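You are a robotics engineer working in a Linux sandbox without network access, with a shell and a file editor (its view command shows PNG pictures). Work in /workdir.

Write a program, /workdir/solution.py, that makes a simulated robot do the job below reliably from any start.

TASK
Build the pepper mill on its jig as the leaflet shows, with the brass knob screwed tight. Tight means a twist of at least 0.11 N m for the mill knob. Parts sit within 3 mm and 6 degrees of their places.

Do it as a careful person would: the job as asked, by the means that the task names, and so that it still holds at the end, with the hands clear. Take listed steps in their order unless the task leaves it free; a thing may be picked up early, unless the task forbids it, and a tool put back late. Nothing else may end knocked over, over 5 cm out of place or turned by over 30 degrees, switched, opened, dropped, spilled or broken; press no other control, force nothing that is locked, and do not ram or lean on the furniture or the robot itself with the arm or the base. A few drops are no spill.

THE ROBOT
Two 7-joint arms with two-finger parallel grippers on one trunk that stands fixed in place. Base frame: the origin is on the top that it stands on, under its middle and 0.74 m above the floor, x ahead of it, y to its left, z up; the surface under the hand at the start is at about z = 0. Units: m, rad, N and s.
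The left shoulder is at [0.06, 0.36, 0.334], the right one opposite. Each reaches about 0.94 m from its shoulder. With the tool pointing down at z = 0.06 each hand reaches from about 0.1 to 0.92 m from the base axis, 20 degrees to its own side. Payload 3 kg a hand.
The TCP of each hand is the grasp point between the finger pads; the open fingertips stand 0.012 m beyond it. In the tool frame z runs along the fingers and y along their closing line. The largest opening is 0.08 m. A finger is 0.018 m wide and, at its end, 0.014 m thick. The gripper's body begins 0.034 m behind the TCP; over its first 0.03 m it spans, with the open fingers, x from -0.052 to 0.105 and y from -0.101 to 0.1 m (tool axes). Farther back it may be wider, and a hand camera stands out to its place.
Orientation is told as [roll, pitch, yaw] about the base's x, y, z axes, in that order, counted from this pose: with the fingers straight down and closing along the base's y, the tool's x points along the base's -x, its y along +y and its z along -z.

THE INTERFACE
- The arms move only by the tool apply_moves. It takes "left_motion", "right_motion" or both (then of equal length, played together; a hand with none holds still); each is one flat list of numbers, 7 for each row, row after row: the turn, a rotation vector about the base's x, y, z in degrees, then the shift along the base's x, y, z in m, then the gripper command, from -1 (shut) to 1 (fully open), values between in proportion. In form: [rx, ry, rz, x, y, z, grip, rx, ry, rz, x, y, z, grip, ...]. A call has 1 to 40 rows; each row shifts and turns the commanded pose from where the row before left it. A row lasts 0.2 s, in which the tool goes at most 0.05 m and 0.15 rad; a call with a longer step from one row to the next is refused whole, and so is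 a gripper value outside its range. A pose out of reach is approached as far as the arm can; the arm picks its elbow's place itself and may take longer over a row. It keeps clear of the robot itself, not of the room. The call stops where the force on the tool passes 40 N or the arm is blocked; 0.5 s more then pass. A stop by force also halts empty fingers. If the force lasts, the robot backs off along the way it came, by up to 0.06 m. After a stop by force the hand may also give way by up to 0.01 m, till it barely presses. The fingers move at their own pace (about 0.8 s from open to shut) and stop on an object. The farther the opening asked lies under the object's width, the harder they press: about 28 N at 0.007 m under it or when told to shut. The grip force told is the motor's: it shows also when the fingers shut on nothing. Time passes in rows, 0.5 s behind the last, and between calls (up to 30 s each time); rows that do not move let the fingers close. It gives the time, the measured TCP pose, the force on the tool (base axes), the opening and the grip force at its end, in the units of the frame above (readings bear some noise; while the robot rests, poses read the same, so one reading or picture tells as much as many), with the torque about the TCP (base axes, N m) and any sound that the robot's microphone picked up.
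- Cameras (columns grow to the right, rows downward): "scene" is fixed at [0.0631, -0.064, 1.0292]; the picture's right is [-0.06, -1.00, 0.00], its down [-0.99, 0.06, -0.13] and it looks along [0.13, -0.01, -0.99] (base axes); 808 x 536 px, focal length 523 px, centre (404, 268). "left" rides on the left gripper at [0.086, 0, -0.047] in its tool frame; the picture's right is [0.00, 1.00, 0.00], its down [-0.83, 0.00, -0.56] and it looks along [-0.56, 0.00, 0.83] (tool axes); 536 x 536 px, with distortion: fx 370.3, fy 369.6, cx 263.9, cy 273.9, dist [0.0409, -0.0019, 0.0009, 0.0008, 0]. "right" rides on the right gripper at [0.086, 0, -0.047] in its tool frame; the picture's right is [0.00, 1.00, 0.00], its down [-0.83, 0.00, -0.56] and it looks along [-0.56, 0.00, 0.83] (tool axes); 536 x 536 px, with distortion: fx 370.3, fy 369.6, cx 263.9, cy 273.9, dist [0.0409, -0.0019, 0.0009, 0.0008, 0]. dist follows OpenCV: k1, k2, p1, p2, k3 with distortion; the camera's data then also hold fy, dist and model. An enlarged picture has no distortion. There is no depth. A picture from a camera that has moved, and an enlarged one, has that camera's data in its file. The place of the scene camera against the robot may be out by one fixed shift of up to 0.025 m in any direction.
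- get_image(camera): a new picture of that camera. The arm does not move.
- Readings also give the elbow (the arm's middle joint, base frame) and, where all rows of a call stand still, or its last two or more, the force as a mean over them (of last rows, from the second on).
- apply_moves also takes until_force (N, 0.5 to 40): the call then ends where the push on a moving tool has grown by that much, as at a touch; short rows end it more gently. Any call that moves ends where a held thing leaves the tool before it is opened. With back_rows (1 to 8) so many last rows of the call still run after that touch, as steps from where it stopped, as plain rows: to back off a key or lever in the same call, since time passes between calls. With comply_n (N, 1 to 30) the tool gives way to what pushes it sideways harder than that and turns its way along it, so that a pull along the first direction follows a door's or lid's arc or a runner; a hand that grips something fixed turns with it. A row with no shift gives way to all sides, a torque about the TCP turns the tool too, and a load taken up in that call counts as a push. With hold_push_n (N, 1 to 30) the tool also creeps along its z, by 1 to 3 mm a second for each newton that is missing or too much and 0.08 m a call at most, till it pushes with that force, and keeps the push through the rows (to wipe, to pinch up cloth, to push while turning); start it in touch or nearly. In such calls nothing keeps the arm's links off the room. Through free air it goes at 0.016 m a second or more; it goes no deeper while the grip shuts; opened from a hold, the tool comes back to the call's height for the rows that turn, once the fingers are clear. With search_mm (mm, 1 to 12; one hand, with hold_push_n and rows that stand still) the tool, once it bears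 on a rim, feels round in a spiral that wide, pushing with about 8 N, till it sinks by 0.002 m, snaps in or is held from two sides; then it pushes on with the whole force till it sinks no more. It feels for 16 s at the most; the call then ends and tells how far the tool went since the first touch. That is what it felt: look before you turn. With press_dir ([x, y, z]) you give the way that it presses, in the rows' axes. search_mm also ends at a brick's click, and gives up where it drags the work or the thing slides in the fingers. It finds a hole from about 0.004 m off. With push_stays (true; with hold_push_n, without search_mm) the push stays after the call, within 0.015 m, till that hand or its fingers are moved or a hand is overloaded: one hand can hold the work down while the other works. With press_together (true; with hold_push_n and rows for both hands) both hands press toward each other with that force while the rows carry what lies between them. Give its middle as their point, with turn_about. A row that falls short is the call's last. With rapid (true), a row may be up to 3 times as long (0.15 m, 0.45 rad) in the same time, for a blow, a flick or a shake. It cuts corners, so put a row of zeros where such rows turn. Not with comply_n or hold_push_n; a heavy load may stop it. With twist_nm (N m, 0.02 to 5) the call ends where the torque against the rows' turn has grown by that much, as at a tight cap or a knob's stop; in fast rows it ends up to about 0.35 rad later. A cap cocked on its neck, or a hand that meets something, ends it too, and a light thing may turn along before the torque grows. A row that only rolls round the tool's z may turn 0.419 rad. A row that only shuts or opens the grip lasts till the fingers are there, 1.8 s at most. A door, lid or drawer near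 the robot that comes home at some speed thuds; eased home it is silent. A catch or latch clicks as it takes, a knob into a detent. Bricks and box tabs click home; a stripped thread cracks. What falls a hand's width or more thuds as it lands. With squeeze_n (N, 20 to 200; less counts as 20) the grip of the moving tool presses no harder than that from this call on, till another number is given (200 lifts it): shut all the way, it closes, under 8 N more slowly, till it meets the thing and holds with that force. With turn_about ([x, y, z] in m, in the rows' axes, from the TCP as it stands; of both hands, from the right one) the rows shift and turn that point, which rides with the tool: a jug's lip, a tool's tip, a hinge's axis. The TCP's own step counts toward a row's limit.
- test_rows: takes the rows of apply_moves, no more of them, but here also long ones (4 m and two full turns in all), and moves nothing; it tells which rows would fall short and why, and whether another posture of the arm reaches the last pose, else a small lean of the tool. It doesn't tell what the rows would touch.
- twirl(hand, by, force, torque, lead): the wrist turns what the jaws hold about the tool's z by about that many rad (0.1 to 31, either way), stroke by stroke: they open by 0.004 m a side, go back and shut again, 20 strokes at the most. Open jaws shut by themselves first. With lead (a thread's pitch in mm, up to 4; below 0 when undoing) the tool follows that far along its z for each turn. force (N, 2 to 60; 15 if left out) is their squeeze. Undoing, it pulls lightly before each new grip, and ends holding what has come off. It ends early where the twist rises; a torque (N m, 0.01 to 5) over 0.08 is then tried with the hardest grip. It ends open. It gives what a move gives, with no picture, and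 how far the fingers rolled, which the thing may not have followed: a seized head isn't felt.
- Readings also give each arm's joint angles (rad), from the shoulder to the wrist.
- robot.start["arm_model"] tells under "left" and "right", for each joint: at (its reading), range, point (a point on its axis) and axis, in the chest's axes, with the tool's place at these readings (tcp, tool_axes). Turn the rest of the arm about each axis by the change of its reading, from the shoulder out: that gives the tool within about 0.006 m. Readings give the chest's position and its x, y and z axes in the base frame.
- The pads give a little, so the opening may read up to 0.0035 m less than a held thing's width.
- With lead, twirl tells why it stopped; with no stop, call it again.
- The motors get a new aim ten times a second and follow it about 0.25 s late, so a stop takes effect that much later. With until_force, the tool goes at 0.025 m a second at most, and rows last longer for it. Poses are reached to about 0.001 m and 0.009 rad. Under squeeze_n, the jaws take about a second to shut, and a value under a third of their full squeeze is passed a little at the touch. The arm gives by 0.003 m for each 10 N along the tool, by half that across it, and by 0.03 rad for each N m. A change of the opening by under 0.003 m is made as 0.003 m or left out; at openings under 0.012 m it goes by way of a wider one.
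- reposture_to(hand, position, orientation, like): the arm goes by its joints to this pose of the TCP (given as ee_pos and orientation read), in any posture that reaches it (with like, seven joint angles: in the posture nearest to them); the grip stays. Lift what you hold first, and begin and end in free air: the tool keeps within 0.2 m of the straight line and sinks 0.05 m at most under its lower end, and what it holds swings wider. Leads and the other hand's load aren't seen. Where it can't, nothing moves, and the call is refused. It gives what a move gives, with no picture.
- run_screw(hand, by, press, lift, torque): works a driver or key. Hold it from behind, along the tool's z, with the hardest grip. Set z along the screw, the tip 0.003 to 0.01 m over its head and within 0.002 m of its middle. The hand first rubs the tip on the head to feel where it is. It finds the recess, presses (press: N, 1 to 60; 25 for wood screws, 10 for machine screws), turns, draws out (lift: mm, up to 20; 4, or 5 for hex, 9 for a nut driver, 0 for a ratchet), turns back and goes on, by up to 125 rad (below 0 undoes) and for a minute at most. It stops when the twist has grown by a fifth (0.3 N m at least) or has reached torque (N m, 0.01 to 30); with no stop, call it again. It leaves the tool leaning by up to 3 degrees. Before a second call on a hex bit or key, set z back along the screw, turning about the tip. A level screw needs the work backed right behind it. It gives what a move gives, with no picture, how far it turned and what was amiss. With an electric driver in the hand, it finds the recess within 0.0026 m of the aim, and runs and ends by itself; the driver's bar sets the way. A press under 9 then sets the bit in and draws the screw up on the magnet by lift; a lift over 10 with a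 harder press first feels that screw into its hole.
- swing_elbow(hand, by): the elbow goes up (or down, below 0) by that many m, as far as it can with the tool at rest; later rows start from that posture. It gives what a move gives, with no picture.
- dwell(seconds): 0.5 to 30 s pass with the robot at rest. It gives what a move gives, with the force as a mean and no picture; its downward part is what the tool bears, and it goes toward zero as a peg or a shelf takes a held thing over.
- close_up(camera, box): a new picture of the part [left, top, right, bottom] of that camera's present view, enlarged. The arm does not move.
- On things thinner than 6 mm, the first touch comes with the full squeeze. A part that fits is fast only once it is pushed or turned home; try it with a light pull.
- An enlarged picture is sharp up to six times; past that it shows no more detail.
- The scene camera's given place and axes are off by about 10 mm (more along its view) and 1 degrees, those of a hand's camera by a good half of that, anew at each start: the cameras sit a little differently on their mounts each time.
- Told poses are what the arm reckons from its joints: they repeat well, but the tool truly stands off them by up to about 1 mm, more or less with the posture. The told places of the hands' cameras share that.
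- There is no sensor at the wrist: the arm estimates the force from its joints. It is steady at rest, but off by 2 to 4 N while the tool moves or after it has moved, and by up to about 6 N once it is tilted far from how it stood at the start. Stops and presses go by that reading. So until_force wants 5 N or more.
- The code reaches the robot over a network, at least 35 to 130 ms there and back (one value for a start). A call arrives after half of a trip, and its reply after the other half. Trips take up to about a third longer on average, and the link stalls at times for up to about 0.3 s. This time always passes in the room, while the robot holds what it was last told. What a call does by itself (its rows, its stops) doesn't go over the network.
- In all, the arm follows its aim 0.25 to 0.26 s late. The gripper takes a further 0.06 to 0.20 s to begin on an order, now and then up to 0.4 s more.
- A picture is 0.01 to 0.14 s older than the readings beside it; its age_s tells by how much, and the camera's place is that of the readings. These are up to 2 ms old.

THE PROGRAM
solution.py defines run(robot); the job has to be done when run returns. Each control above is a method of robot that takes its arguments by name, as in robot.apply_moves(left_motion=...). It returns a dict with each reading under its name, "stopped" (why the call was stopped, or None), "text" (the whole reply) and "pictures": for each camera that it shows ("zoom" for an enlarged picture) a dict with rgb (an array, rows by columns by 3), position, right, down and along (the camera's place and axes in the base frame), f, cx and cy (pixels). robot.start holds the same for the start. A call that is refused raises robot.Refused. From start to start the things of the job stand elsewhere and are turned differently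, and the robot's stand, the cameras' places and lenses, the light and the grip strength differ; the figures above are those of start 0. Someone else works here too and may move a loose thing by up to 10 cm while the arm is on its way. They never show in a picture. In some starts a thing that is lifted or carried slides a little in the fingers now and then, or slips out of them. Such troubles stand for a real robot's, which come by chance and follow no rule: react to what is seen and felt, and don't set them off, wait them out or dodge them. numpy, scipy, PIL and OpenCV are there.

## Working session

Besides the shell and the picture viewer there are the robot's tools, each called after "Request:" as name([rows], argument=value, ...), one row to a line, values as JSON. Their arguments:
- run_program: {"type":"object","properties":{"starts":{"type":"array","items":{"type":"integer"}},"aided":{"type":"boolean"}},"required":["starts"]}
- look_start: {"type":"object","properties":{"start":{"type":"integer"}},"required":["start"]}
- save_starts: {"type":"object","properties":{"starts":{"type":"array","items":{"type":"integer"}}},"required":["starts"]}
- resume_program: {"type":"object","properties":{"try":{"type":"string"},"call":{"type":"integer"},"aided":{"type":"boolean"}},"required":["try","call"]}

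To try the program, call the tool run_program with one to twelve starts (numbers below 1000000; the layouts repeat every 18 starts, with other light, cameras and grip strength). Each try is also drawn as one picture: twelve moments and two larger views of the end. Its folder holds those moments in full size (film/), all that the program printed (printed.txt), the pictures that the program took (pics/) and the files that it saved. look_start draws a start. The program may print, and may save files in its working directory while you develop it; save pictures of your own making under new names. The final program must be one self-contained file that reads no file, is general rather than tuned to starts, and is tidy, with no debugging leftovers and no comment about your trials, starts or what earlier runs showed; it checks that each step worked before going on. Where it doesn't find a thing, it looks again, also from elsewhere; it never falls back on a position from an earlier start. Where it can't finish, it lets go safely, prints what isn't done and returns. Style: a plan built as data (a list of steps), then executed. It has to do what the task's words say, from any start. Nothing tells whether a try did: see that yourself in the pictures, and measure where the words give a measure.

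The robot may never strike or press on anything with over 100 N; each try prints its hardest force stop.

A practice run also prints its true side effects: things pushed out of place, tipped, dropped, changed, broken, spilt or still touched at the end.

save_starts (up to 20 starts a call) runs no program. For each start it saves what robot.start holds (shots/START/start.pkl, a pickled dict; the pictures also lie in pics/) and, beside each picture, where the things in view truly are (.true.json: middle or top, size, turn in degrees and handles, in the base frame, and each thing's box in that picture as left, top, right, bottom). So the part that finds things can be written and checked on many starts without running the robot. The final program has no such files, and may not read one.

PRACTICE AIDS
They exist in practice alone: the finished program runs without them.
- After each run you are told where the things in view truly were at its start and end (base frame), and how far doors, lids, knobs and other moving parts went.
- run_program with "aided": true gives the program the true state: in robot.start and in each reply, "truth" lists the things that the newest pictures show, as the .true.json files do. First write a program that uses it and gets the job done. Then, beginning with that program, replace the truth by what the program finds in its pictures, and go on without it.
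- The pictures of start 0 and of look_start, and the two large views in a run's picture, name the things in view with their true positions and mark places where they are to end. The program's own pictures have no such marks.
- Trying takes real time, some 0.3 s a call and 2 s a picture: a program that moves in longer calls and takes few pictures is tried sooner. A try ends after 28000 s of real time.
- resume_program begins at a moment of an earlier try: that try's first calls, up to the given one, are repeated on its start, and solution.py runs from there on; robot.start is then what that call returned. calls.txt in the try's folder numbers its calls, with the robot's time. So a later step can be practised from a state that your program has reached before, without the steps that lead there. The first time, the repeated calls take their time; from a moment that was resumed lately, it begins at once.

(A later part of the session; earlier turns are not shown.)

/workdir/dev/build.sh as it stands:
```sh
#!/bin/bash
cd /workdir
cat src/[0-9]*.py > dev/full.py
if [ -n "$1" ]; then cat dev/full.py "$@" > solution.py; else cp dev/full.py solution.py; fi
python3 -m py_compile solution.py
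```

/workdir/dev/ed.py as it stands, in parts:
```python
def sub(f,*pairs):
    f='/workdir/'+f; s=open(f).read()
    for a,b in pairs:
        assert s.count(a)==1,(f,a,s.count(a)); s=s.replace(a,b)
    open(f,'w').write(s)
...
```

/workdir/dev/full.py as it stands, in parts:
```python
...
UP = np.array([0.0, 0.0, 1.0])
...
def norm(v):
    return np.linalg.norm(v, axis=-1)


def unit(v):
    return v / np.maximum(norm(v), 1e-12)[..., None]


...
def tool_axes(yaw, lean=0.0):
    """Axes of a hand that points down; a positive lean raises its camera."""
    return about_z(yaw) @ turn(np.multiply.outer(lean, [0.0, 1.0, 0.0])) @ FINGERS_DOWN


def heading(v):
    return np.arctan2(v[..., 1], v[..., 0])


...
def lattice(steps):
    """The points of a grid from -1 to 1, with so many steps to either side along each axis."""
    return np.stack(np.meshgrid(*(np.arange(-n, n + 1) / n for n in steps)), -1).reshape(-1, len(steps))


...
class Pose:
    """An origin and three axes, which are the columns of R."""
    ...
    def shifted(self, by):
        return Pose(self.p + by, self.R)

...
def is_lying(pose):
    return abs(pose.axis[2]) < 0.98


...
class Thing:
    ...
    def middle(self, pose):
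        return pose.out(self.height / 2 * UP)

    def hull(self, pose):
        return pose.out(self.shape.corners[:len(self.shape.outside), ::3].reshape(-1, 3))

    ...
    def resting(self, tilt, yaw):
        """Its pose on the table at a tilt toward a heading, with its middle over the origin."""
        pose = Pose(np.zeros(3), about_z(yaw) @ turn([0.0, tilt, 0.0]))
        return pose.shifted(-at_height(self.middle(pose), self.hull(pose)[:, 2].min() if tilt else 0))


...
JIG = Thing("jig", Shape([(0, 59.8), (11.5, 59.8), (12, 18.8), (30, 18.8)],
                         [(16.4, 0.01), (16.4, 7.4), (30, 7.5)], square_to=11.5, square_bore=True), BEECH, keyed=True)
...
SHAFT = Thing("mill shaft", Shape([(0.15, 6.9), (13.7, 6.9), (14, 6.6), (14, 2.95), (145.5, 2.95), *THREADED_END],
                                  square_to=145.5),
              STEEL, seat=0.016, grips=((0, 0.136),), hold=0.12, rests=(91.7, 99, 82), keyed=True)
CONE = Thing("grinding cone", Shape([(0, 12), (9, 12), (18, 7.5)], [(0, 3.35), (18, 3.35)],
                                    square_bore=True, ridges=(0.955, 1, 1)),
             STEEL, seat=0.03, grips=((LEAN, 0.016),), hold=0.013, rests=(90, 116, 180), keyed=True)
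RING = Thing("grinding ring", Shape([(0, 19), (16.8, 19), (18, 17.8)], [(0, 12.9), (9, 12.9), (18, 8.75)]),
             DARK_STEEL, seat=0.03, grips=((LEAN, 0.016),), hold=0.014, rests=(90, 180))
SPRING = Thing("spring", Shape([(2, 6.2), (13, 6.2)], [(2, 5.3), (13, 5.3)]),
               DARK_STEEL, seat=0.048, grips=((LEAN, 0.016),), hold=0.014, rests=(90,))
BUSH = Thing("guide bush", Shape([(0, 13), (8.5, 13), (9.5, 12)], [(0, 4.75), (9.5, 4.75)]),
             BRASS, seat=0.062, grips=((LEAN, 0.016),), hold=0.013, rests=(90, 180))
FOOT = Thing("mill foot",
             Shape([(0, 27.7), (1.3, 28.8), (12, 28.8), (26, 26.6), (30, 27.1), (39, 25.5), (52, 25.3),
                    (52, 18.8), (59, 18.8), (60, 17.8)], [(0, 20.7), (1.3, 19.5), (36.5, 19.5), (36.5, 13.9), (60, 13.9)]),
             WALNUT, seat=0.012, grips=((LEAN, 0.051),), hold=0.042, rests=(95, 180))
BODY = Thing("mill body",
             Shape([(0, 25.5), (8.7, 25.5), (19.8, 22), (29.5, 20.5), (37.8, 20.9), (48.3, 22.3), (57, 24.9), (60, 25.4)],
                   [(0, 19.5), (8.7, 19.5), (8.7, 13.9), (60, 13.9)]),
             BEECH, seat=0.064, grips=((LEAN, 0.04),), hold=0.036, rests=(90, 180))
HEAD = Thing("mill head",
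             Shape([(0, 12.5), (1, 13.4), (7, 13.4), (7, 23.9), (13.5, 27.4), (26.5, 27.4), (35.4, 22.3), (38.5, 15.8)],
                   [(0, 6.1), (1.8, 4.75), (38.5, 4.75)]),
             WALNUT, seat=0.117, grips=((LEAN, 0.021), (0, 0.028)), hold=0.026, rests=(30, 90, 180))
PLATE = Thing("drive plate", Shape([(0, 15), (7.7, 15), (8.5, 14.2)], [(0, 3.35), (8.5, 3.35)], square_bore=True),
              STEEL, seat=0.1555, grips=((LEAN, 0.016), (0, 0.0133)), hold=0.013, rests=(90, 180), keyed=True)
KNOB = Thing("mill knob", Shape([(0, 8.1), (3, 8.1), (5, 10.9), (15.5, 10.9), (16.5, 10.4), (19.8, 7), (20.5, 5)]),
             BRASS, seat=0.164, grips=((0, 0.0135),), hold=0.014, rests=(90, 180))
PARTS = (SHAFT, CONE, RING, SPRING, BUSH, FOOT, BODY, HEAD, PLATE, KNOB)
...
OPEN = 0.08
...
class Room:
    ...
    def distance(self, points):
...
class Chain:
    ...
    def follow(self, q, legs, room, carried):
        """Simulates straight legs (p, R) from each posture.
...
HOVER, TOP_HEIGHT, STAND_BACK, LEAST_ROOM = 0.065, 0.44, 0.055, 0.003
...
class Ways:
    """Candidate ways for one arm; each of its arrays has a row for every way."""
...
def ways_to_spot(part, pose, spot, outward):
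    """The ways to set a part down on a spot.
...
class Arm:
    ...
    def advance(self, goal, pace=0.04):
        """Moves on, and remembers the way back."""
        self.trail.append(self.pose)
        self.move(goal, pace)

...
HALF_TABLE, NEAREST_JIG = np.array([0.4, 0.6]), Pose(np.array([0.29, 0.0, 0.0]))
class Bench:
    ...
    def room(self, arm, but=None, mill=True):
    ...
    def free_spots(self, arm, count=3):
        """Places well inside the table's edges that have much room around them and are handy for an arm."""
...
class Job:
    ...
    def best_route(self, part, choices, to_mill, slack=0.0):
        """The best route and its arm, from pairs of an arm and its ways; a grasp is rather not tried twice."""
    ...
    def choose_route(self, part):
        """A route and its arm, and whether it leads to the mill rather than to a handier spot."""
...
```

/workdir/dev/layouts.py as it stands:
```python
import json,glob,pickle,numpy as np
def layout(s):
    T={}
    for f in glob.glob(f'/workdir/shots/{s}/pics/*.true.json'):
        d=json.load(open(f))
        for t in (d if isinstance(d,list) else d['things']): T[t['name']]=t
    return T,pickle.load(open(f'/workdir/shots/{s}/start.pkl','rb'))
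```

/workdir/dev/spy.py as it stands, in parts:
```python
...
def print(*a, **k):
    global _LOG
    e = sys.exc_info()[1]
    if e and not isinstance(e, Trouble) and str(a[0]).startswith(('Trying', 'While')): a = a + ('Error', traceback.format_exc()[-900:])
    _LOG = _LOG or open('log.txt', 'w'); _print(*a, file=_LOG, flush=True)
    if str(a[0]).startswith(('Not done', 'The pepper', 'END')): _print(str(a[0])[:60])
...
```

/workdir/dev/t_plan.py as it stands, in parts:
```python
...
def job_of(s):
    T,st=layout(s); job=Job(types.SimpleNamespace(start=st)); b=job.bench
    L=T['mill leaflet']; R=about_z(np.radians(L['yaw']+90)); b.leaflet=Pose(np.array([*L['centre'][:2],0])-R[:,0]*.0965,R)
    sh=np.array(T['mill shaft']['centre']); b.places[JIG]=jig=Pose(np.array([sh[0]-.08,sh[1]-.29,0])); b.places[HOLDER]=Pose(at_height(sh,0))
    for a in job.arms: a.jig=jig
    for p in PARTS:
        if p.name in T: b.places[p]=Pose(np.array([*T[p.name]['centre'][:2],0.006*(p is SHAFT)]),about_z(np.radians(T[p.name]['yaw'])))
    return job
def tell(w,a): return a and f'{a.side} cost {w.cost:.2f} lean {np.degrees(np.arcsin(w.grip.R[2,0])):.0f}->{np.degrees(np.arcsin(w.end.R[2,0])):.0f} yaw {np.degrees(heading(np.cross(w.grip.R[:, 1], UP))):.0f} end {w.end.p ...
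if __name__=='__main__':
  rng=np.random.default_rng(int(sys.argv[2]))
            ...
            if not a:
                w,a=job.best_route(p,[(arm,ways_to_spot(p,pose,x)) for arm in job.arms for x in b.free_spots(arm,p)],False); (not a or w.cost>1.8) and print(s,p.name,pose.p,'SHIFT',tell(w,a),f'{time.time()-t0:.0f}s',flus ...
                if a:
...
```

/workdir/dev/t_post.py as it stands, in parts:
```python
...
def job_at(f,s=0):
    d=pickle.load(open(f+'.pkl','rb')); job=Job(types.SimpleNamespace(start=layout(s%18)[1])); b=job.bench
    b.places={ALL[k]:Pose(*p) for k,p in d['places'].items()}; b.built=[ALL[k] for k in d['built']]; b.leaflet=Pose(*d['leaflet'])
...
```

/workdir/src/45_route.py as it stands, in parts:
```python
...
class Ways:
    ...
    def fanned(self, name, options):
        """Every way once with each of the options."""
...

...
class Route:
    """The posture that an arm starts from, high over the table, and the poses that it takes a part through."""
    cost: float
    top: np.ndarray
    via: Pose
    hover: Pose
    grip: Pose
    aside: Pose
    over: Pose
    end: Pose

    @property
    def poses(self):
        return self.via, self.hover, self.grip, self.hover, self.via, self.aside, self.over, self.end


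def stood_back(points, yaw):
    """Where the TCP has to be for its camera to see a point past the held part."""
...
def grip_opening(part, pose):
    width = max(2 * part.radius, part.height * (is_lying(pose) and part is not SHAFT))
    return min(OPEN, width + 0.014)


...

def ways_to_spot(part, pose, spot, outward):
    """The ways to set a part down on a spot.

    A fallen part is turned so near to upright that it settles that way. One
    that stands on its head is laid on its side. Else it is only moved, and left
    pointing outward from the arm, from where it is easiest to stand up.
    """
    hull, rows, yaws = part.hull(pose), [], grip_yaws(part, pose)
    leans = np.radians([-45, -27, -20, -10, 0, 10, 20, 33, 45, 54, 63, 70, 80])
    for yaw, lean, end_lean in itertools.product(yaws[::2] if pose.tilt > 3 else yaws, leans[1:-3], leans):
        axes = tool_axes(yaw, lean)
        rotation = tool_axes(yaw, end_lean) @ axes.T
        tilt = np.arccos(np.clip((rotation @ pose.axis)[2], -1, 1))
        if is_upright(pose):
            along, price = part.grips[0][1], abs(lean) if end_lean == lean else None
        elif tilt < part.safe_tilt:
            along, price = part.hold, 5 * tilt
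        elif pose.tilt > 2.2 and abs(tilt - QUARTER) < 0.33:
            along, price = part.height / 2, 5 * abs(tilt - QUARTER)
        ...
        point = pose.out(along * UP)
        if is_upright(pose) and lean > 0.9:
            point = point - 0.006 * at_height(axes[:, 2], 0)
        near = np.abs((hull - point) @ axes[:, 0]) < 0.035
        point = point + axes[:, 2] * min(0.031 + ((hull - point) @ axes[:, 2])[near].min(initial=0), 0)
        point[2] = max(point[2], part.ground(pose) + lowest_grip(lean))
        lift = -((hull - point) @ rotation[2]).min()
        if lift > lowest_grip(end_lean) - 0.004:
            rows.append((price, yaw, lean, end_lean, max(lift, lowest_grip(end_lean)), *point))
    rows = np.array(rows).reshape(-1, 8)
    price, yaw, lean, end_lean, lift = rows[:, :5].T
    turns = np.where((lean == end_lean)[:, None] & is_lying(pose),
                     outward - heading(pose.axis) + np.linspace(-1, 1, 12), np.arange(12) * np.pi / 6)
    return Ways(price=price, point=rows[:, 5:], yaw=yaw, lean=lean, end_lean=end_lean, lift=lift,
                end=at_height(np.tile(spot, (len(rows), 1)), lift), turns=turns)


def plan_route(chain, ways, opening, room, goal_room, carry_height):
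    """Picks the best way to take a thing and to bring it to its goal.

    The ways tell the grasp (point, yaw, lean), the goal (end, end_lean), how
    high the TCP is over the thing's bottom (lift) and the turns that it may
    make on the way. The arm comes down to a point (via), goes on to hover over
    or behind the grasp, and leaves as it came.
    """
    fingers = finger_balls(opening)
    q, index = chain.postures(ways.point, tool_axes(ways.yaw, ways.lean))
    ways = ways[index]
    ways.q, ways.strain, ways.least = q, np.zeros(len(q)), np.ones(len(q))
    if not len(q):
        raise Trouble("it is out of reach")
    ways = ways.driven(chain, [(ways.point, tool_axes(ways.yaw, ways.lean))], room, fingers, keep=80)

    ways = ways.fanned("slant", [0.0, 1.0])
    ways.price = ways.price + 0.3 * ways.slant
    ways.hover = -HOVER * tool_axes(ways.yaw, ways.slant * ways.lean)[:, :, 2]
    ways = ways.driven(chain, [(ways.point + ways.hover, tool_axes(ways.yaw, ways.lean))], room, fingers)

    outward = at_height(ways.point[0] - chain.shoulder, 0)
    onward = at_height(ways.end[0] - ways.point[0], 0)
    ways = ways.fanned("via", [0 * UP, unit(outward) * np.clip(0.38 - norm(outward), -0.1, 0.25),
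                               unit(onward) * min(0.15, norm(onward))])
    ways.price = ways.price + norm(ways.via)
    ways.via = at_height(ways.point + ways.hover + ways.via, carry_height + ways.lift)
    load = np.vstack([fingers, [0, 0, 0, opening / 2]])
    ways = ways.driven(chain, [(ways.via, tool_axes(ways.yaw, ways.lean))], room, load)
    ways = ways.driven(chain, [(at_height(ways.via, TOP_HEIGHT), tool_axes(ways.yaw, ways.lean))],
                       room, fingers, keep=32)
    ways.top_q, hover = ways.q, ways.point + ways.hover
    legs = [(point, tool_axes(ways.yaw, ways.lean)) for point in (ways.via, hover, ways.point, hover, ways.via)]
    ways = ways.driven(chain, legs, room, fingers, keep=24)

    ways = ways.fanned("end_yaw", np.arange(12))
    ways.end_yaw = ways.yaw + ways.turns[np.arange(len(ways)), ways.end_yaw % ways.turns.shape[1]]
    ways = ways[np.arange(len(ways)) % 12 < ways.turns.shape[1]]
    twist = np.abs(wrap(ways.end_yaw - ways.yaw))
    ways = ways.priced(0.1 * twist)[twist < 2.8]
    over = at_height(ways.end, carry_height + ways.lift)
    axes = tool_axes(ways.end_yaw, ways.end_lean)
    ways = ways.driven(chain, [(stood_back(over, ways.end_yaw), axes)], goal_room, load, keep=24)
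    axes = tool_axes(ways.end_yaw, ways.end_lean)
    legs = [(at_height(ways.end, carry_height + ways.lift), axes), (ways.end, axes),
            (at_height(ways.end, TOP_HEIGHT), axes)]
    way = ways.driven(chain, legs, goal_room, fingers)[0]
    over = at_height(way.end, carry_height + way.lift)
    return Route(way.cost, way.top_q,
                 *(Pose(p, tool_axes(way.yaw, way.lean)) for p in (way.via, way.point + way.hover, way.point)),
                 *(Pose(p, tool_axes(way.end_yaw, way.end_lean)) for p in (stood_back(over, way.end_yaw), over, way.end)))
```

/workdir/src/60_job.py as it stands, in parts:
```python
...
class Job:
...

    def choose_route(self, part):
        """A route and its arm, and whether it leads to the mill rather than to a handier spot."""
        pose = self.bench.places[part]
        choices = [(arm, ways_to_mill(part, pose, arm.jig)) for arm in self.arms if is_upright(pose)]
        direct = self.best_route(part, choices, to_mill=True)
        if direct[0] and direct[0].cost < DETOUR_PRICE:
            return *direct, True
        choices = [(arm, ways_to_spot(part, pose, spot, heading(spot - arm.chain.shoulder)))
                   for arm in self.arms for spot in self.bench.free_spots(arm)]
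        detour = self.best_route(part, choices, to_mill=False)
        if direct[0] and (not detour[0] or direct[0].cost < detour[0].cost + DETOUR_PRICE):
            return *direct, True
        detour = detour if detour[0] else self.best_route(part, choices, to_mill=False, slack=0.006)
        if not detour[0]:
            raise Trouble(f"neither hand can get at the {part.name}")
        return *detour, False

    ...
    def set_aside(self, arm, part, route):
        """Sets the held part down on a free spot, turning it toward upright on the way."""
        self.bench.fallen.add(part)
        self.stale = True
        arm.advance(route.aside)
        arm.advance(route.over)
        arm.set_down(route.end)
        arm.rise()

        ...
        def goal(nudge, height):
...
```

```bash
cd /workdir/dev; cat data.py | head -40; cat > t_why.py <<'EOF'
from t_plan import *
import full
_d=Ways.driven
def driven(self,chain,legs,room,carried,keep=40):
    q,l,s=chain.follow(self.q,legs,room,carried); l=np.minimum(l,self.least); print(f'   {len(self)}:{(l>LEAST_ROOM).sum()} max {l.max():.4f} lost {(l==-1).sum()}',end=';')
    return _d(self,chain,legs,room,carried,keep)
def why(job,p,slack=0.0,**k):
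    b=job.bench; Ways.driven=driven
    for a in job.arms:
        print('\n',a.side,end=' '); job.tried.clear(); spot=b.free_spots(a)[0]
        w=job.best_route(p,[(a,ways_to_spot(p,b.places[p],spot,heading(spot-a.chain.shoulder),**k))],False,slack); print(tell(*w),end='')
    Ways.driven=_d; print()
EOF
cat > /tmp/a.py <<'EOF'
import sys; sys.path.insert(0,'/workdir/dev')
from t_post import *; from t_why import why
job,d=job_at('/workdir/runs/022_start106/v0354_scan',106)
print({k.name:v.p.round(3) for k,v in job.bench.places.items()})
why(job,BODY,0.006)
EOF
OMP_NUM_THREADS=1 python3 /tmp/a.py
```

```text
import glob,pickle,os,sys,time
sys.path.insert(0,'/workdir/dev')
from full import *
from PIL import Image
np.set_printoptions(precision=3,suppress=True,linewidth=200)
def files(run,pat): return sorted(f[:-4] for f in glob.glob(f'/workdir/runs/{run}/v*_{pat}.pkl'))
def load(f,mounts=None):
    d=pickle.load(open(f+'.pkl','rb')); pic=dict(rgb=np.array(Image.open(f+'.png')),f=d['f'],cx=d['cx'],cy=d['cy'])
    v=View(pic,Pose(*d['tool']),mounts[d['side']] if mounts else Pose(*d['mount'])); v.d=d; v.name=os.path.basename(f); return v
def draw(v,shape,pose,hiders=(),label='',im=None):
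    im=v.rgb.copy() if im is None else im
    snug=max(1.5,.00035*v.scale(pose.p)); m=Match.of(v,shape,pose,hiders,snug)
    for p,w,e in zip(v.project(pose.out(m.points)),m.weights,m.misses(pose)):
        cv2.circle(im,tuple(int(x*16) for x in p),22,(0,255,0) if w*np.exp(-(e/snug)**2)>.3 else (255,0,0),-1,cv2.LINE_AA,4)
    cv2.putText(im,v.name[:24]+' '+label,(4,20),0,.6,(255,255,0),1,cv2.LINE_AA); return im
def show(ims,cols,size=380,out='/tmp/m.png'):
    ims=[cv2.resize(i,(size,size),interpolation=cv2.INTER_AREA) for i in ims]; ims+=[ims[0]*0]*(-len(ims)%cols)
    Image.fromarray(np.vstack([np.hstack(ims[i:i+cols]) for i in range(0,len(ims),cols)])).save(out)
def tpose(t): return Pose(np.array([*t['centre'][:2],t['foot_top_z'][0]]),about_z(np.radians(t['yaw'])))
BY={p.name.replace(' ','-'):p for p in PARTS}
def mounts(run): return {k:Pose(*v) for k,v in pickle.load(open(f'/workdir/runs/{run}/cal.pk','rb')).items()}
def first_truth(run):
    T={}
    for f in files(run,'*'):
        for k,t in pickle.load(open(f+'.pkl','rb'))['truth'].items(): T.setdefault(k,t)
    return T
{'jig': array([ 0.339, -0.081,  0.   ]), "shaft's holder": array([0.422, 0.211, 0.   ]), 'mill body': array([0.033, 0.136, 0.026])}

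 left    276:13 max 0.0220 lost 0;   26:0 max -0.0163 lost 24;None
 right    295:6 max 0.0133 lost 0;   12:2 max 0.0043 lost 0;   3:0 max -0.0352 lost 0;None
```

```bash
cd /workdir/dev; cat > t_map.py <<'EOF'
from t_plan import *
def case(k,near):
    rng=np.random.default_rng(k); s=k%18; job=job_of(s); b=job.bench
    p=[CONE,RING,SPRING,BUSH,FOOT,BODY,BODY,HEAD,HEAD,PLATE,KNOB,SHAFT][rng.integers(12)]
    for x in PARTS[:PARTS.index(p)]: b.places.pop(x,None); b.built.append(x)
    b.places.pop(p,None); tilt=np.radians(rng.choice([p.rests[0],p.rests[0],*p.rests,0] if p is not SHAFT else [91.7])); m=b.places[JIG].p
    while True:
        xy=m+np.r_[rng.uniform(-.39,.39),rng.uniform(-.58,.58),0]
        if near and (xy[0]>.2 or abs(xy[1])>.5): continue
        pose=p.resting(tilt,rng.uniform(0,7)).shifted(xy); h=p.hull(pose); r=b.room(job.arms[0])
        if r.distance(h).min()>0.001 and (np.abs(h-m)[:,:2]<HALF_TABLE).all(): break
    b.places[p]=pose; b.fallen.add(p); return job,p,pose,xy
if __name__=='__main__':
  near=int(sys.argv[1]); ks=range(*map(int,sys.argv[2].split(':'))) if ':' in sys.argv[2] else map(int,sys.argv[2].split(','))
  for k in ks:
    job,p,pose,xy=case(k,near); t0=time.time()
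    try: w,a,m=job.choose_route(p); r=tell(w,a)
    except Trouble: r='NONE'
    print(k,p.name.split()[-1],f'{xy[0]:.3f} {xy[1]:.3f} tilt {np.degrees(pose.tilt):.0f} head {np.degrees(heading(pose.axis)):.0f} |',r,f'{time.time()-t0:.0f}s',flush=True)
EOF
export OMP_NUM_THREADS=1; (timeout 550 python3 t_map.py 1 0:70 > /tmp/m1.txt &  timeout 550 python3 t_map.py 0 100:170 > /tmp/m2.txt; wait); wc -l /tmp/m1.txt /tmp/m2.txt; grep NONE /tmp/m1.txt /tmp/m2.txt
```

```text
   70 /tmp/m1.txt
   70 /tmp/m2.txt
  140 total
/tmp/m1.txt:3 plate 0.023 -0.108 tilt 90 head -168 | NONE 2s
/tmp/m1.txt:4 head 0.013 0.095 tilt 0 head 0 | NONE 6s
/tmp/m1.txt:11 ring 0.165 -0.400 tilt 90 head -44 | NONE 1s
/tmp/m1.txt:12 head 0.040 -0.104 tilt 30 head 92 | NONE 2s
/tmp/m1.txt:13 knob 0.154 -0.370 tilt 0 head 0 | NONE 5s
/tmp/m1.txt:15 shaft 0.144 0.368 tilt 92 head 104 | NONE 1s
/tmp/m1.txt:16 body 0.058 -0.214 tilt 90 head -51 | NONE 1s
/tmp/m1.txt:19 head -0.003 -0.200 tilt 30 head -72 | NONE 2s
/tmp/m1.txt:20 knob 0.161 -0.360 tilt 90 head 29 | NONE 1s
/tmp/m1.txt:22 plate 0.030 -0.182 tilt 90 head 7 | NONE 2s
/tmp/m1.txt:23 cone 0.039 0.198 tilt 180 head -18 | NONE 4s
/tmp/m1.txt:24 foot -0.068 -0.224 tilt 95 head 152 | NONE 16s
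/tmp/m1.txt:29 shaft 0.131 -0.249 tilt 92 head 153 | NONE 1s
/tmp/m1.txt:30 ring 0.095 0.237 tilt 90 head 2 | NONE 1s
/tmp/m1.txt:34 cone -0.035 0.100 tilt 90 head 159 | NONE 12s
/tmp/m1.txt:35 ring -0.099 -0.084 tilt 90 head 4 | NONE 17s
/tmp/m1.txt:37 ring 0.141 -0.410 tilt 180 head -76 | NONE 3s
/tmp/m1.txt:40 body -0.003 0.191 tilt 180 head 10 | NONE 7s
/tmp/m1.txt:42 ring 0.020 0.182 tilt 180 head -61 | NONE 5s
/tmp/m1.txt:45 shaft 0.044 0.155 tilt 92 head 18 | NONE 1s
/tmp/m1.txt:48 ring 0.040 -0.105 tilt 90 head -92 | NONE 1s
/tmp/m1.txt:49 cone 0.141 -0.396 tilt 90 head -132 | NONE 1s
/tmp/m1.txt:50 plate -0.038 0.186 tilt 180 head 169 | NONE 15s
/tmp/m1.txt:52 shaft 0.193 -0.108 tilt 92 head 150 | NONE 1s
/tmp/m1.txt:54 bush -0.026 -0.148 tilt 90 head -107 | NONE 2s
/tmp/m1.txt:61 body 0.042 0.146 tilt 90 head 21 | NONE 2s
/tmp/m1.txt:66 shaft 0.160 -0.344 tilt 92 head 102 | NONE 1s
/tmp/m1.txt:67 plate 0.049 0.136 tilt 90 head 119 | NONE 2s
/tmp/m2.txt:105 bush 0.723 -0.448 tilt 180 head -157 | NONE 4s
/tmp/m2.txt:118 foot 0.681 -0.438 tilt 0 head 0 | NONE 4s
/tmp/m2.txt:120 bush -0.055 -0.219 tilt 0 head 0 | NONE 16s
/tmp/m2.txt:123 cone 0.166 0.391 tilt 180 head -3 | NONE 4s
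/tmp/m2.txt:149 bush 0.154 -0.303 tilt 90 head -64 | NONE 1s
/tmp/m2.txt:155 ring 0.143 0.280 tilt 90 head 85 | NONE 1s
/tmp/m2.txt:163 body -0.029 0.099 tilt 0 head 0 | NONE 15s
/tmp/m2.txt:166 shaft 0.066 -0.219 tilt 92 head 16 | NONE 1s
/tmp/m2.txt:169 knob 0.660 -0.295 tilt 90 head -152 | NONE 1s
```

```bash
cd /workdir/dev; cat > /tmp/a.py <<'EOF'
import sys; sys.path.insert(0,'/workdir/dev')
from t_map import *; from t_why import why
import full
full.grip_yaws=lambda part,pose: heading(pose.axis)+np.arange(24)*np.pi/12 if part is not SHAFT else heading(pose.axis)+np.radians([-30,-15,0,15,30,150,165,180,195,210])
for k in map(int,sys.argv[1].split(',')):
    job,p,pose,xy=case(k,k<100); print(k,p.name.split()[-1],f'{xy[0]:.3f} {xy[1]:.3f} tilt {np.degrees(pose.tilt):.0f} head {np.degrees(heading(pose.axis)):.0f} |',end=''); why(job,p,0.006)
EOF
export OMP_NUM_THREADS=1; (timeout 550 python3 /tmp/a.py 3,4,12,16,19,22,23,24,29,30,34,35,40,42,45 > /tmp/m1.txt &  timeout 550 python3 /tmp/a.py 48,50,52,54,61,67,105,118,120,155,163,166,169 > /tmp/m2.txt; wait); cat /tmp/m1.txt /tmp/m2.txt | sed 's/ max//g; s/ lost/ L/g; s/   / /g' | cut -c1-230
```

```text
3 plate 0.023 -0.108 tilt 90 head -168 |
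 left  1910:50 0.0153 L 0; 82:47 0.0153 L 10; 120:12 0.0097 L 0; 12:5 0.0097 L 0; 5:5 0.0097 L 0; 32:15 0.0097 L 17; 11:11 0.0097 L 0;left cost 10.35 lean 45->45 yaw -33 end [0.42  0.43  0.016]
 right  1597:73 0.0223 L 0; 146:7 0.0088 L 109; 15:0 -0.0750 L 13;None
4 head 0.013 0.095 tilt 0 head 0 |
 left  1016:19 0.0095 L 0; 38:4 0.0083 L 20; 9:0 -0.0571 L 6;None
 right  1075:9 0.0089 L 0; 18:6 0.0081 L 0; 18:0 0.0007 L 0;None
12 head 0.040 -0.104 tilt 30 head 92 |
 left  2553:30 0.0169 L 0; 60:29 0.0169 L 0; 81:15 0.0169 L 0; 15:11 0.0169 L 0; 11:11 0.0169 L 0; 130:62 0.0169 L 42; 24:24 0.0169 L 0;left cost 3.73 lean 45->63 yaw -43 end [0.38  0.53  0.029]
 right  2526:97 0.0196 L 0; 160:25 0.0112 L 117; 51:12 0.0112 L 27; 12:11 0.0112 L 1; 10:10 0.0112 L 0; 120:62 0.0112 L 52; 24:19 0.0112 L 5;right cost 10.67 lean 54->54 yaw -13 end [ 0.42  -0.27 0.023]
16 body 0.058 -0.214 tilt 90 head -51 |
 left  1345:5 0.0136 L 0; 10:5 0.0110 L 0; 9:2 0.0053 L 2; 2:2 0.0053 L 0; 2:0 0.0014 L 0;None
 right  707:0 0.0006 L 0;None
19 head -0.003 -0.200 tilt 30 head -72 |
 left  2778:23 0.0161 L 0; 46:37 0.0128 L 2; 69:3 0.0032 L 2; 2:0 -0.0494 L 0;None
 right  1452:28 0.0158 L 0; 42:17 0.0113 L 17; 39:9 0.0113 L 0; 9:9 0.0113 L 0; 9:8 0.0057 L 1; 90:0 -0.0381 L 47;None
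22 plate 0.030 -0.182 tilt 90 head 7 |
 left  1724:7 0.0143 L 0; 14:10 0.0099 L 0; 15:0 -0.0030 L 0;None
 right  1573:33 0.0227 L 1; 60:4 0.0070 L 54; 12:2 0.0070 L 5; 2:2 0.0070 L 0; 2:2 0.0070 L 0; 24:0 -1.0000 L 24;None
23 cone 0.039 0.198 tilt 180 head -18 |
 left  599:14 0.0119 L 0; 20:0 0.0009 L 13;None
 right  896:5 0.0090 L 0; 10:2 0.0049 L 0; 6:0 -0.0032 L 0;None
24 foot -0.068 -0.224 tilt 95 head 152 |
 left  1458:119 0.0198 L 0; 160:160 0.0198 L 0; 120:48 0.0159 L 1; 40:7 0.0111 L 0; 7:7 0.0111 L 0; 77:0 -1.0000 L 77;None
 right  1020:137 0.0199 L 0; 160:127 0.0199 L 32; 120:80 0.0199 L 21; 40:40 0.0199 L 0; 32:32 0.0199 L 0; 264:0 -1.0000 L 264;None
29 shaft 0.131 -0.249 tilt 92 head 153 |
 left  382:2 0.0119 L 0; 4:4 0.0119 L 0; 9:9 0.0119 L 0; 6:2 0.0119 L 0; 2:2 0.0119 L 0; 16:9 0.0119 L 1; 7:6 0.0119 L 0;left cost 9.94 lean 54->54 yaw 3 end [0.42  0.48  0.024]
 right  332:4 0.0119 L 0; 8:8 0.0119 L 0; 21:21 0.0119 L 0; 21:19 0.0119 L 0; 19:17 0.0119 L 2; 135:69 0.0119 L 59; 23:0 -0.0026 L 7;None
30 ring 0.095 0.237 tilt 90 head 2 |
 left  813:9 0.0073 L 0; 18:10 0.0073 L 0; 30:7 0.0073 L 5; 7:7 0.0073 L 0; 7:7 0.0073 L 0; 72:23 0.0073 L 2; 17:16 0.0073 L 0;left cost 10.32 lean 54->54 yaw -58 end [0.38  0.53  0.019]
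 right  1330:4 0.0073 L 0; 8:5 0.0073 L 0; 12:6 0.0073 L 0; 6:5 0.0073 L 0; 5:5 0.0073 L 0; 60:20 0.0073 L 10; 14:14 0.0073 L 0;right cost 10.18 lean 54->54 yaw -73 end [ 0.42  -0.31 0.019]
34 cone -0.035 0.100 tilt 90 head 159 |
 left  1255:238 0.0210 L 0; 160:130 0.0210 L 18; 120:58 0.0153 L 44; 40:40 0.0153 L 0; 32:32 0.0153 L 0; 264:0 -1.0000 L 264;None
 right  1429:139 0.0210 L 0; 160:143 0.0210 L 10; 120:44 0.0209 L 0; 40:3 0.0098 L 0; 3:3 0.0098 L 0; 33:0 -1.0000 L 33;None
35 ring -0.099 -0.084 tilt 90 head 4 |
 left  1599:159 0.0341 L 0; 160:148 0.0341 L 2; 120:41 0.0341 L 2; 39:28 0.0315 L 0; 26:26 0.0315 L 0; 287:0 -0.0829 L 268;None
 right  1438:257 0.0346 L 0; 160:148 0.0346 L 3; 120:79 0.0341 L 34; 40:40 0.0341 L 0; 32:32 0.0341 L 0; 285:0 -0.0343 L 278;None
40 body -0.003 0.191 tilt 180 head 10 |
 left  657:12 0.0129 L 0; 22:5 0.0062 L 12; 12:4 0.0062 L 4; 4:4 0.0062 L 0; 4:4 0.0062 L 0; 44:0 -1.0000 L 44;None
 right  1182:9 0.0114 L 0; 18:4 0.0069 L 0; 12:1 0.0062 L 0; 1:0 -0.0131 L 0;None
42 ring 0.020 0.182 tilt 180 head -61 |
 left  726:17 0.0213 L 0; 28:4 0.0066 L 24; 12:4 0.0036 L 4; 4:4 0.0036 L 0; 4:2 0.0036 L 0; 22:0 -1.0000 L 22;None
 right  898:1 0.0111 L 0; 2:2 0.0111 L 0; 3:0 -0.0238 L 0;None
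45 shaft 0.044 0.155 tilt 92 head 18 |
 left  473:17 0.0162 L 1; 30:12 0.0077 L 17; 36:22 0.0077 L 3; 21:17 0.0077 L 3; 17:15 0.0077 L 2; 168:107 0.0077 L 0; 24:24 0.0077 L 0;left cost 10.54 lean 45->45 yaw -12 end [0.42  0.38  0.016]
 right  452:7 0.0077 L 0; 14:10 0.0077 L 0; 24:16 0.0077 L 0; 14:7 0.0077 L 0; 6:6 0.0077 L 0; 72:31 0.0077 L 0; 19:19 0.0077 L 0;right cost 10.48 lean 33->33 yaw -12 end [ 0.52  -0.44 0.016]
48 ring 0.040 -0.105 tilt 90 head -92 |
 left  1541:20 0.0132 L 0; 36:20 0.0132 L 2; 54:19 0.0132 L 0; 18:16 0.0132 L 0; 16:15 0.0132 L 0; 140:118 0.0132 L 21; 24:24 0.0132 L 0;left cost 9.90 lean 33->33 yaw -32 end [0.38  0.53  0.019]
 right  1331:77 0.0197 L 0; 154:24 0.0073 L 98; 54:12 0.0073 L 33; 12:11 0.0073 L 0; 11:10 0.0073 L 1; 120:89 0.0073 L 2; 24:12 0.0073 L 2;right cost 10.67 lean 54->54 yaw -17 end [ 0.42  -0.31 0.019]
50 plate -0.038 0.186 tilt 180 head 169 |
 left  754:52 0.0205 L 0; 82:40 0.0093 L 36; 102:38 0.0093 L 37; 35:35 0.0093 L 0; 32:29 0.0085 L 3; 264:0 -0.0746 L 261;None
 right  915:25 0.0205 L 0; 50:44 0.0205 L 0; 81:24 0.0205 L 0; 21:3 0.0040 L 0; 3:3 0.0040 L 0; 33:0 -0.0570 L 10;None
52 shaft 0.193 -0.108 tilt 92 head 150 |
 left  379:4 0.0066 L 0; 8:6 0.0066 L 0; 18:18 0.0066 L 0; 16:14 0.0066 L 1; 13:13 0.0066 L 0; 104:0 0.0029 L 67;None
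 right  534:7 0.0066 L 0; 14:11 0.0066 L 1; 33:32 0.0066 L 0; 30:23 0.0066 L 7; 21:18 0.0066 L 3; 144:34 0.0066 L 74; 15:8 0.0066 L 1;right cost 10.57 lean 54->54 yaw -45 end [ 0.38  -0.54 0.021]
54 bush -0.026 -0.148 tilt 90 head -107 |
 left  1791:33 0.0208 L 0; 62:38 0.0185 L 0; 66:7 0.0040 L 3; 4:2 0.0040 L 0; 2:2 0.0040 L 0; 22:0 -0.0554 L 3;None
 right  1308:83 0.0196 L 0; 160:11 0.0126 L 132; 27:10 0.0071 L 12; 9:9 0.0054 L 0; 9:9 0.0054 L 0; 108:0 -1.0000 L 108;None
61 body 0.042 0.146 tilt 90 head 21 |
 left  1231:61 0.0255 L 0; 114:8 0.0103 L 97; 21:16 0.0040 L 2; 15:15 0.0040 L 0; 15:15 0.0040 L 0; 180:130 0.0040 L 6; 24:21 0.0040 L 3;left cost 10.67 lean 54->54 yaw -9 end [0.42 0.38 0.03]
 right  1321:16 0.0187 L 0; 26:12 0.0090 L 0; 33:10 0.0040 L 3; 9:7 0.0040 L 0; 4:4 0.0040 L 0; 48:37 0.0040 L 3; 14:14 0.0040 L 0;right cost 10.46 lean 54->54 yaw -9 end [ 0.42 -0.44  0.03]
67 plate 0.049 0.136 tilt 90 head 119 |
 left  1364:102 0.0197 L 0; 160:27 0.0111 L 119; 72:14 0.0047 L 44; 14:13 0.0047 L 0; 13:13 0.0047 L 0; 156:62 0.0047 L 63; 24:19 0.0047 L 3;left cost 11.05 lean 45->45 yaw -1 end [0.36  0.58  0.016]
 right  1890:40 0.0180 L 0; 72:28 0.0144 L 0; 75:34 0.0083 L 6; 28:25 0.0083 L 0; 24:24 0.0083 L 0; 288:202 0.0083 L 86; 24:24 0.0083 L 0;right cost 9.65 lean -27->-27 yaw -166 end [ 0.3 -0.08 0.016]
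105 bush 0.723 -0.448 tilt 180 head -157 |
 left None
 right  854:0 -0.0033 L 0;None
118 foot 0.681 -0.438 tilt 0 head 0 |
 left None
 right  1119:0 -0.0026 L 0;None
120 bush -0.055 -0.219 tilt 0 head 0 |
 left  1133:24 0.0105 L 0; 48:36 0.0105 L 2; 93:25 0.0105 L 19; 22:1 0.0043 L 4; 1:1 0.0043 L 0; 11:0 -0.0647 L 10;None
 right  849:48 0.0105 L 2; 82:44 0.0105 L 25; 120:80 0.0105 L 21; 40:39 0.0105 L 0; 32:32 0.0105 L 0; 264:0 -0.0270 L 150;None
155 ring 0.143 0.280 tilt 90 head 85 |
 left  793:4 0.0038 L 0; 8:4 0.0038 L 0; 12:5 0.0038 L 0; 5:5 0.0038 L 0; 5:5 0.0038 L 0; 60:24 0.0038 L 29; 17:11 0.0038 L 6;left cost 11.06 lean 54->54 yaw -50 end [0.42  0.48  0.019]
 right  1151:2 0.0038 L 0; 4:2 0.0038 L 0; 6:4 0.0038 L 0; 4:4 0.0038 L 0; 3:3 0.0038 L 0; 36:17 0.0038 L 18; 11:0 -0.0014 L 0;None
163 body -0.029 0.099 tilt 0 head 0 |
 left  984:92 0.0242 L 0; 160:61 0.0214 L 73; 120:46 0.0159 L 51; 40:40 0.0159 L 0; 32:32 0.0159 L 0; 264:0 -0.0368 L 258;None
 right  1118:41 0.0242 L 0; 82:63 0.0242 L 0; 120:32 0.0173 L 0; 27:1 0.0046 L 0; 1:1 0.0046 L 0; 11:0 -0.0847 L 7;None
166 shaft 0.066 -0.219 tilt 92 head 16 |
 left  473:3 0.0090 L 0; 6:5 0.0090 L 0; 15:9 0.0090 L 0; 8:5 0.0090 L 0; 5:5 0.0090 L 0; 60:60 0.0090 L 0; 23:14 0.0090 L 1;left cost 10.14 lean 45->45 yaw 46 end [0.28  0.17  0.016]
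 right  270:4 0.0144 L 0; 8:7 0.0144 L 1; 15:10 0.0144 L 1; 8:6 0.0144 L 0; 6:6 0.0144 L 0; 72:54 0.0144 L 0; 24:24 0.0144 L 0;right cost 10.40 lean 45->45 yaw 46 end [ 0.42  -0.47 0.016]
169 knob 0.660 -0.295 tilt 90 head -152 |
 left  8:0 -0.0850 L 0;None
 right  1251:0 -0.0069 L 0;None
```

```bash
cd /workdir; cp -r src /tmp/src_022; cat dev/ed.py; cat > /tmp/e.py <<'EOF'
import sys; sys.path.insert(0,'/workdir/dev')
from ed import *
sub('src/45_route.py',
('''    grip: Pose
    aside: Pose
''','''    grip: Pose
    out: Pose
    aside: Pose
'''),
('self.hover, self.via, self.aside, self.over','self.hover, self.via, self.out, self.aside, self.over'),
('''    width = max(2 * part.radius, part.height * (is_lying(pose) and part is not SHAFT))
    return min(OPEN, width + 0.014)''',
'''    radius = part.radius if part is SHAFT else norm((part.hull(pose) - part.middle(pose))[:, :2]).max()
    return min(OPEN, 2 * radius + 0.014)'''),
('''def ways_to_spot(part, pose, spot, outward):''','''def ways_to_spot(part, pose, spot, outward, tight):'''),
('''    pointing outward from the arm, from where it is easiest to stand up.
''','''    pointing outward from the arm, from where it is easiest to stand up. In a
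    tight place it may be taken askew, and is only moved.
'''),
('''    for yaw, lean, end_lean in itertools.product(yaws[::2] if pose.tilt > 3 else yaws, leans[1:-3], leans):
''','''    grasps = itertools.product(yaws[::2] if pose.tilt > 3 else yaws, [0.0], leans[1:-3], leans)
    if tight:
        skews = np.radians([-26, -13, 0, 13, 26] if is_lying(pose) else [0, 7.5])
        grasps = [(yaw + skew, skew, lean, lean) for yaw, skew, lean in itertools.product(yaws, skews, leans[1:-3])]
    for yaw, skew, lean, end_lean in grasps:
'''),
('rows.append((price, yaw,','rows.append((price + 3 * abs(skew), yaw,'),
('''    or behind the grasp, and leaves as it came.
''','''    or behind the grasp, and leaves as it came. From a tight place it goes on
    straight ahead (out) before it turns toward the goal.
'''),
('''    ways = ways.fanned("via", [0 * UP, unit(outward) * np.clip(0.38 - norm(outward), -0.1, 0.25),
                               unit(onward) * min(0.15, norm(onward))])
''','''    vias = [0 * UP, unit(outward) * np.clip(0.38 - norm(outward), -0.1, 0.25), unit(onward) * min(0.15, norm(onward))]
    ways = ways.fanned("via", np.pad(0.16 * lattice((2, 2)), ((0, 0), (0, 1))) if room.slack else vias)
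'''),
('''    ways = ways.driven(chain, legs, room, fingers, keep=24)

''','''    ways = ways.driven(chain, legs, room, fingers, keep=24)

    ways = ways.fanned("out", [(0.2, -1, 0), (0.32, -1, 0)] if room.slack else [(-1, -1, 0)])
    ways.out = np.maximum(ways.via, ways.out)
    ways = ways.driven(chain, [(ways.out, tool_axes(ways.yaw, ways.lean))], room, load, keep=24)
'''),
('''    return Route(way.cost, way.top_q,
                 *(Pose(p, tool_axes(way.yaw, way.lean)) for p in (way.via, way.point + way.hover, way.point)),
                 *(Pose(p, tool_axes(way.end_yaw, way.end_lean)) for p in (stood_back(over, way.end_yaw), over, way.end)))
''','''    taking = [Pose(p, tool_axes(way.yaw, way.lean)) for p in (way.via, way.point + way.hover, way.point, way.out)]
    bringing = [Pose(p, tool_axes(way.end_yaw, way.end_lean)) for p in (stood_back(over, way.end_yaw), over, way.end)]
    return Route(way.cost, way.top_q, *taking, *bringing)
'''))
sub('src/60_job.py',
('''        choices = [(arm, ways_to_spot(part, pose, spot, heading(spot - arm.chain.shoulder)))
                   for arm in self.arms for spot in self.bench.free_spots(arm)]
        detour = self.best_route(part, choices, to_mill=False)
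''','''        detour = self.best_detour(part, tight=False)
'''),
('self.best_route(part, choices, to_mill=False, slack=0.006)','self.best_detour(part, tight=True)'),
('''    def choose_route(self, part):''','''    def best_detour(self, part, tight):
        choices = [(arm, ways_to_spot(part, self.bench.places[part], spot, heading(spot - arm.chain.shoulder), tight))
                   for arm in self.arms for spot in self.bench.free_spots(arm)]
        return self.best_route(part, choices, to_mill=False, slack=0.006 * tight)

    def choose_route(self, part):'''),
('''        arm.advance(route.aside)
        arm.advance(route.over)
''','''        for goal in (route.out, route.aside, route.over):
            arm.advance(goal)
'''))
EOF
python3 /tmp/e.py; dev/build.sh dev/spy.py; cd dev
export OMP_NUM_THREADS=1; (timeout 550 python3 t_map.py 1 3,4,11,12,13,15,16,19,20,22,23,24,29,30,34,35,37 > /tmp/m1.txt &  (timeout 550 python3 t_map.py 1 40,42,45,48,49,50,52,54,61,66,67; python3 t_map.py 0 105,118,120,123,149,155,163,166,169) > /tmp/m2.txt; wait); cat /tmp/m1.txt /tmp/m2.txt
```

```text
def sub(f,*pairs):
    f='/workdir/'+f; s=open(f).read()
    for a,b in pairs:
        assert s.count(a)==1,(f,a,s.count(a)); s=s.replace(a,b)
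    open(f,'w').write(s)
def between(f,a,b,new):
    f='/workdir/'+f; s=open(f).read(); i=s.index(a); j=s.index(b,i) if b else len(s)
    open(f,'w').write(s[:i]+new+s[j:])
3 plate 0.023 -0.108 tilt 90 head -168 | NONE 5s
4 head 0.013 0.095 tilt 0 head 0 | right cost 2.74 lean 54->54 yaw 37 end [ 0.42  -0.45   0.021] 14s
11 ring 0.165 -0.400 tilt 90 head -44 | NONE 2s
12 head 0.040 -0.104 tilt 30 head 92 | left cost 10.67 lean 45->45 yaw -24 end [0.38  0.53  0.023] 14s
13 knob 0.154 -0.370 tilt 0 head 0 | NONE 7s
15 shaft 0.144 0.368 tilt 92 head 104 | NONE 1s
16 body 0.058 -0.214 tilt 90 head -51 | left cost 11.08 lean -20->-20 yaw -128 end [0.26  0.1   0.026] 4s
19 head -0.003 -0.200 tilt 30 head -72 | NONE 8s
20 knob 0.161 -0.360 tilt 90 head 29 | NONE 2s
22 plate 0.030 -0.182 tilt 90 head 7 | NONE 4s
23 cone 0.039 0.198 tilt 180 head -18 | right cost 10.50 lean 54->54 yaw -45 end [ 0.42  -0.28   0.016] 15s
24 foot -0.068 -0.224 tilt 95 head 152 | NONE 18s
29 shaft 0.131 -0.249 tilt 92 head 153 | right cost 11.33 lean 54->54 yaw -1 end [ 0.2   -0.02   0.024] 7s
30 ring 0.095 0.237 tilt 90 head 2 | left cost 11.08 lean 54->54 yaw -75 end [0.38  0.53  0.019] 11s
34 cone -0.035 0.100 tilt 90 head 159 | NONE 19s
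35 ring -0.099 -0.084 tilt 90 head 4 | NONE 22s
37 ring 0.141 -0.410 tilt 180 head -76 | NONE 5s
40 body -0.003 0.191 tilt 180 head 10 | NONE 14s
42 ring 0.020 0.182 tilt 180 head -61 | NONE 10s
45 shaft 0.044 0.155 tilt 92 head 18 | right cost 11.78 lean 45->45 yaw -8 end [ 0.4   -0.2    0.016] 12s
48 ring 0.040 -0.105 tilt 90 head -92 | left cost 10.83 lean 54->54 yaw -15 end [0.28  0.51  0.019] 15s
49 cone 0.141 -0.396 tilt 90 head -132 | NONE 2s
50 plate -0.038 0.186 tilt 180 head 169 | NONE 23s
52 shaft 0.193 -0.108 tilt 92 head 150 | right cost 11.19 lean 54->54 yaw -43 end [ 0.38  -0.54   0.021] 9s
54 bush -0.026 -0.148 tilt 90 head -107 | NONE 8s
61 body 0.042 0.146 tilt 90 head 21 | right cost 11.08 lean 54->54 yaw -5 end [ 0.4  -0.32  0.03] 14s
66 shaft 0.160 -0.344 tilt 92 head 102 | NONE 1s
67 plate 0.049 0.136 tilt 90 head 119 | right cost 10.37 lean -27->-27 yaw -164 end [ 0.3   -0.08   0.016] 15s
105 bush 0.723 -0.448 tilt 180 head -157 | NONE 6s
118 foot 0.681 -0.438 tilt 0 head 0 | NONE 7s
120 bush -0.055 -0.219 tilt 0 head 0 | NONE 25s
123 cone 0.166 0.391 tilt 180 head -3 | NONE 6s
149 bush 0.154 -0.303 tilt 90 head -64 | NONE 2s
155 ring 0.143 0.280 tilt 90 head 85 | NONE 2s
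163 body -0.029 0.099 tilt 0 head 0 | NONE 23s
166 shaft 0.066 -0.219 tilt 92 head 16 | left cost 11.54 lean 45->45 yaw 42 end [0.28  0.17  0.016] 10s
169 knob 0.660 -0.295 tilt 90 head -152 | NONE 2s
```

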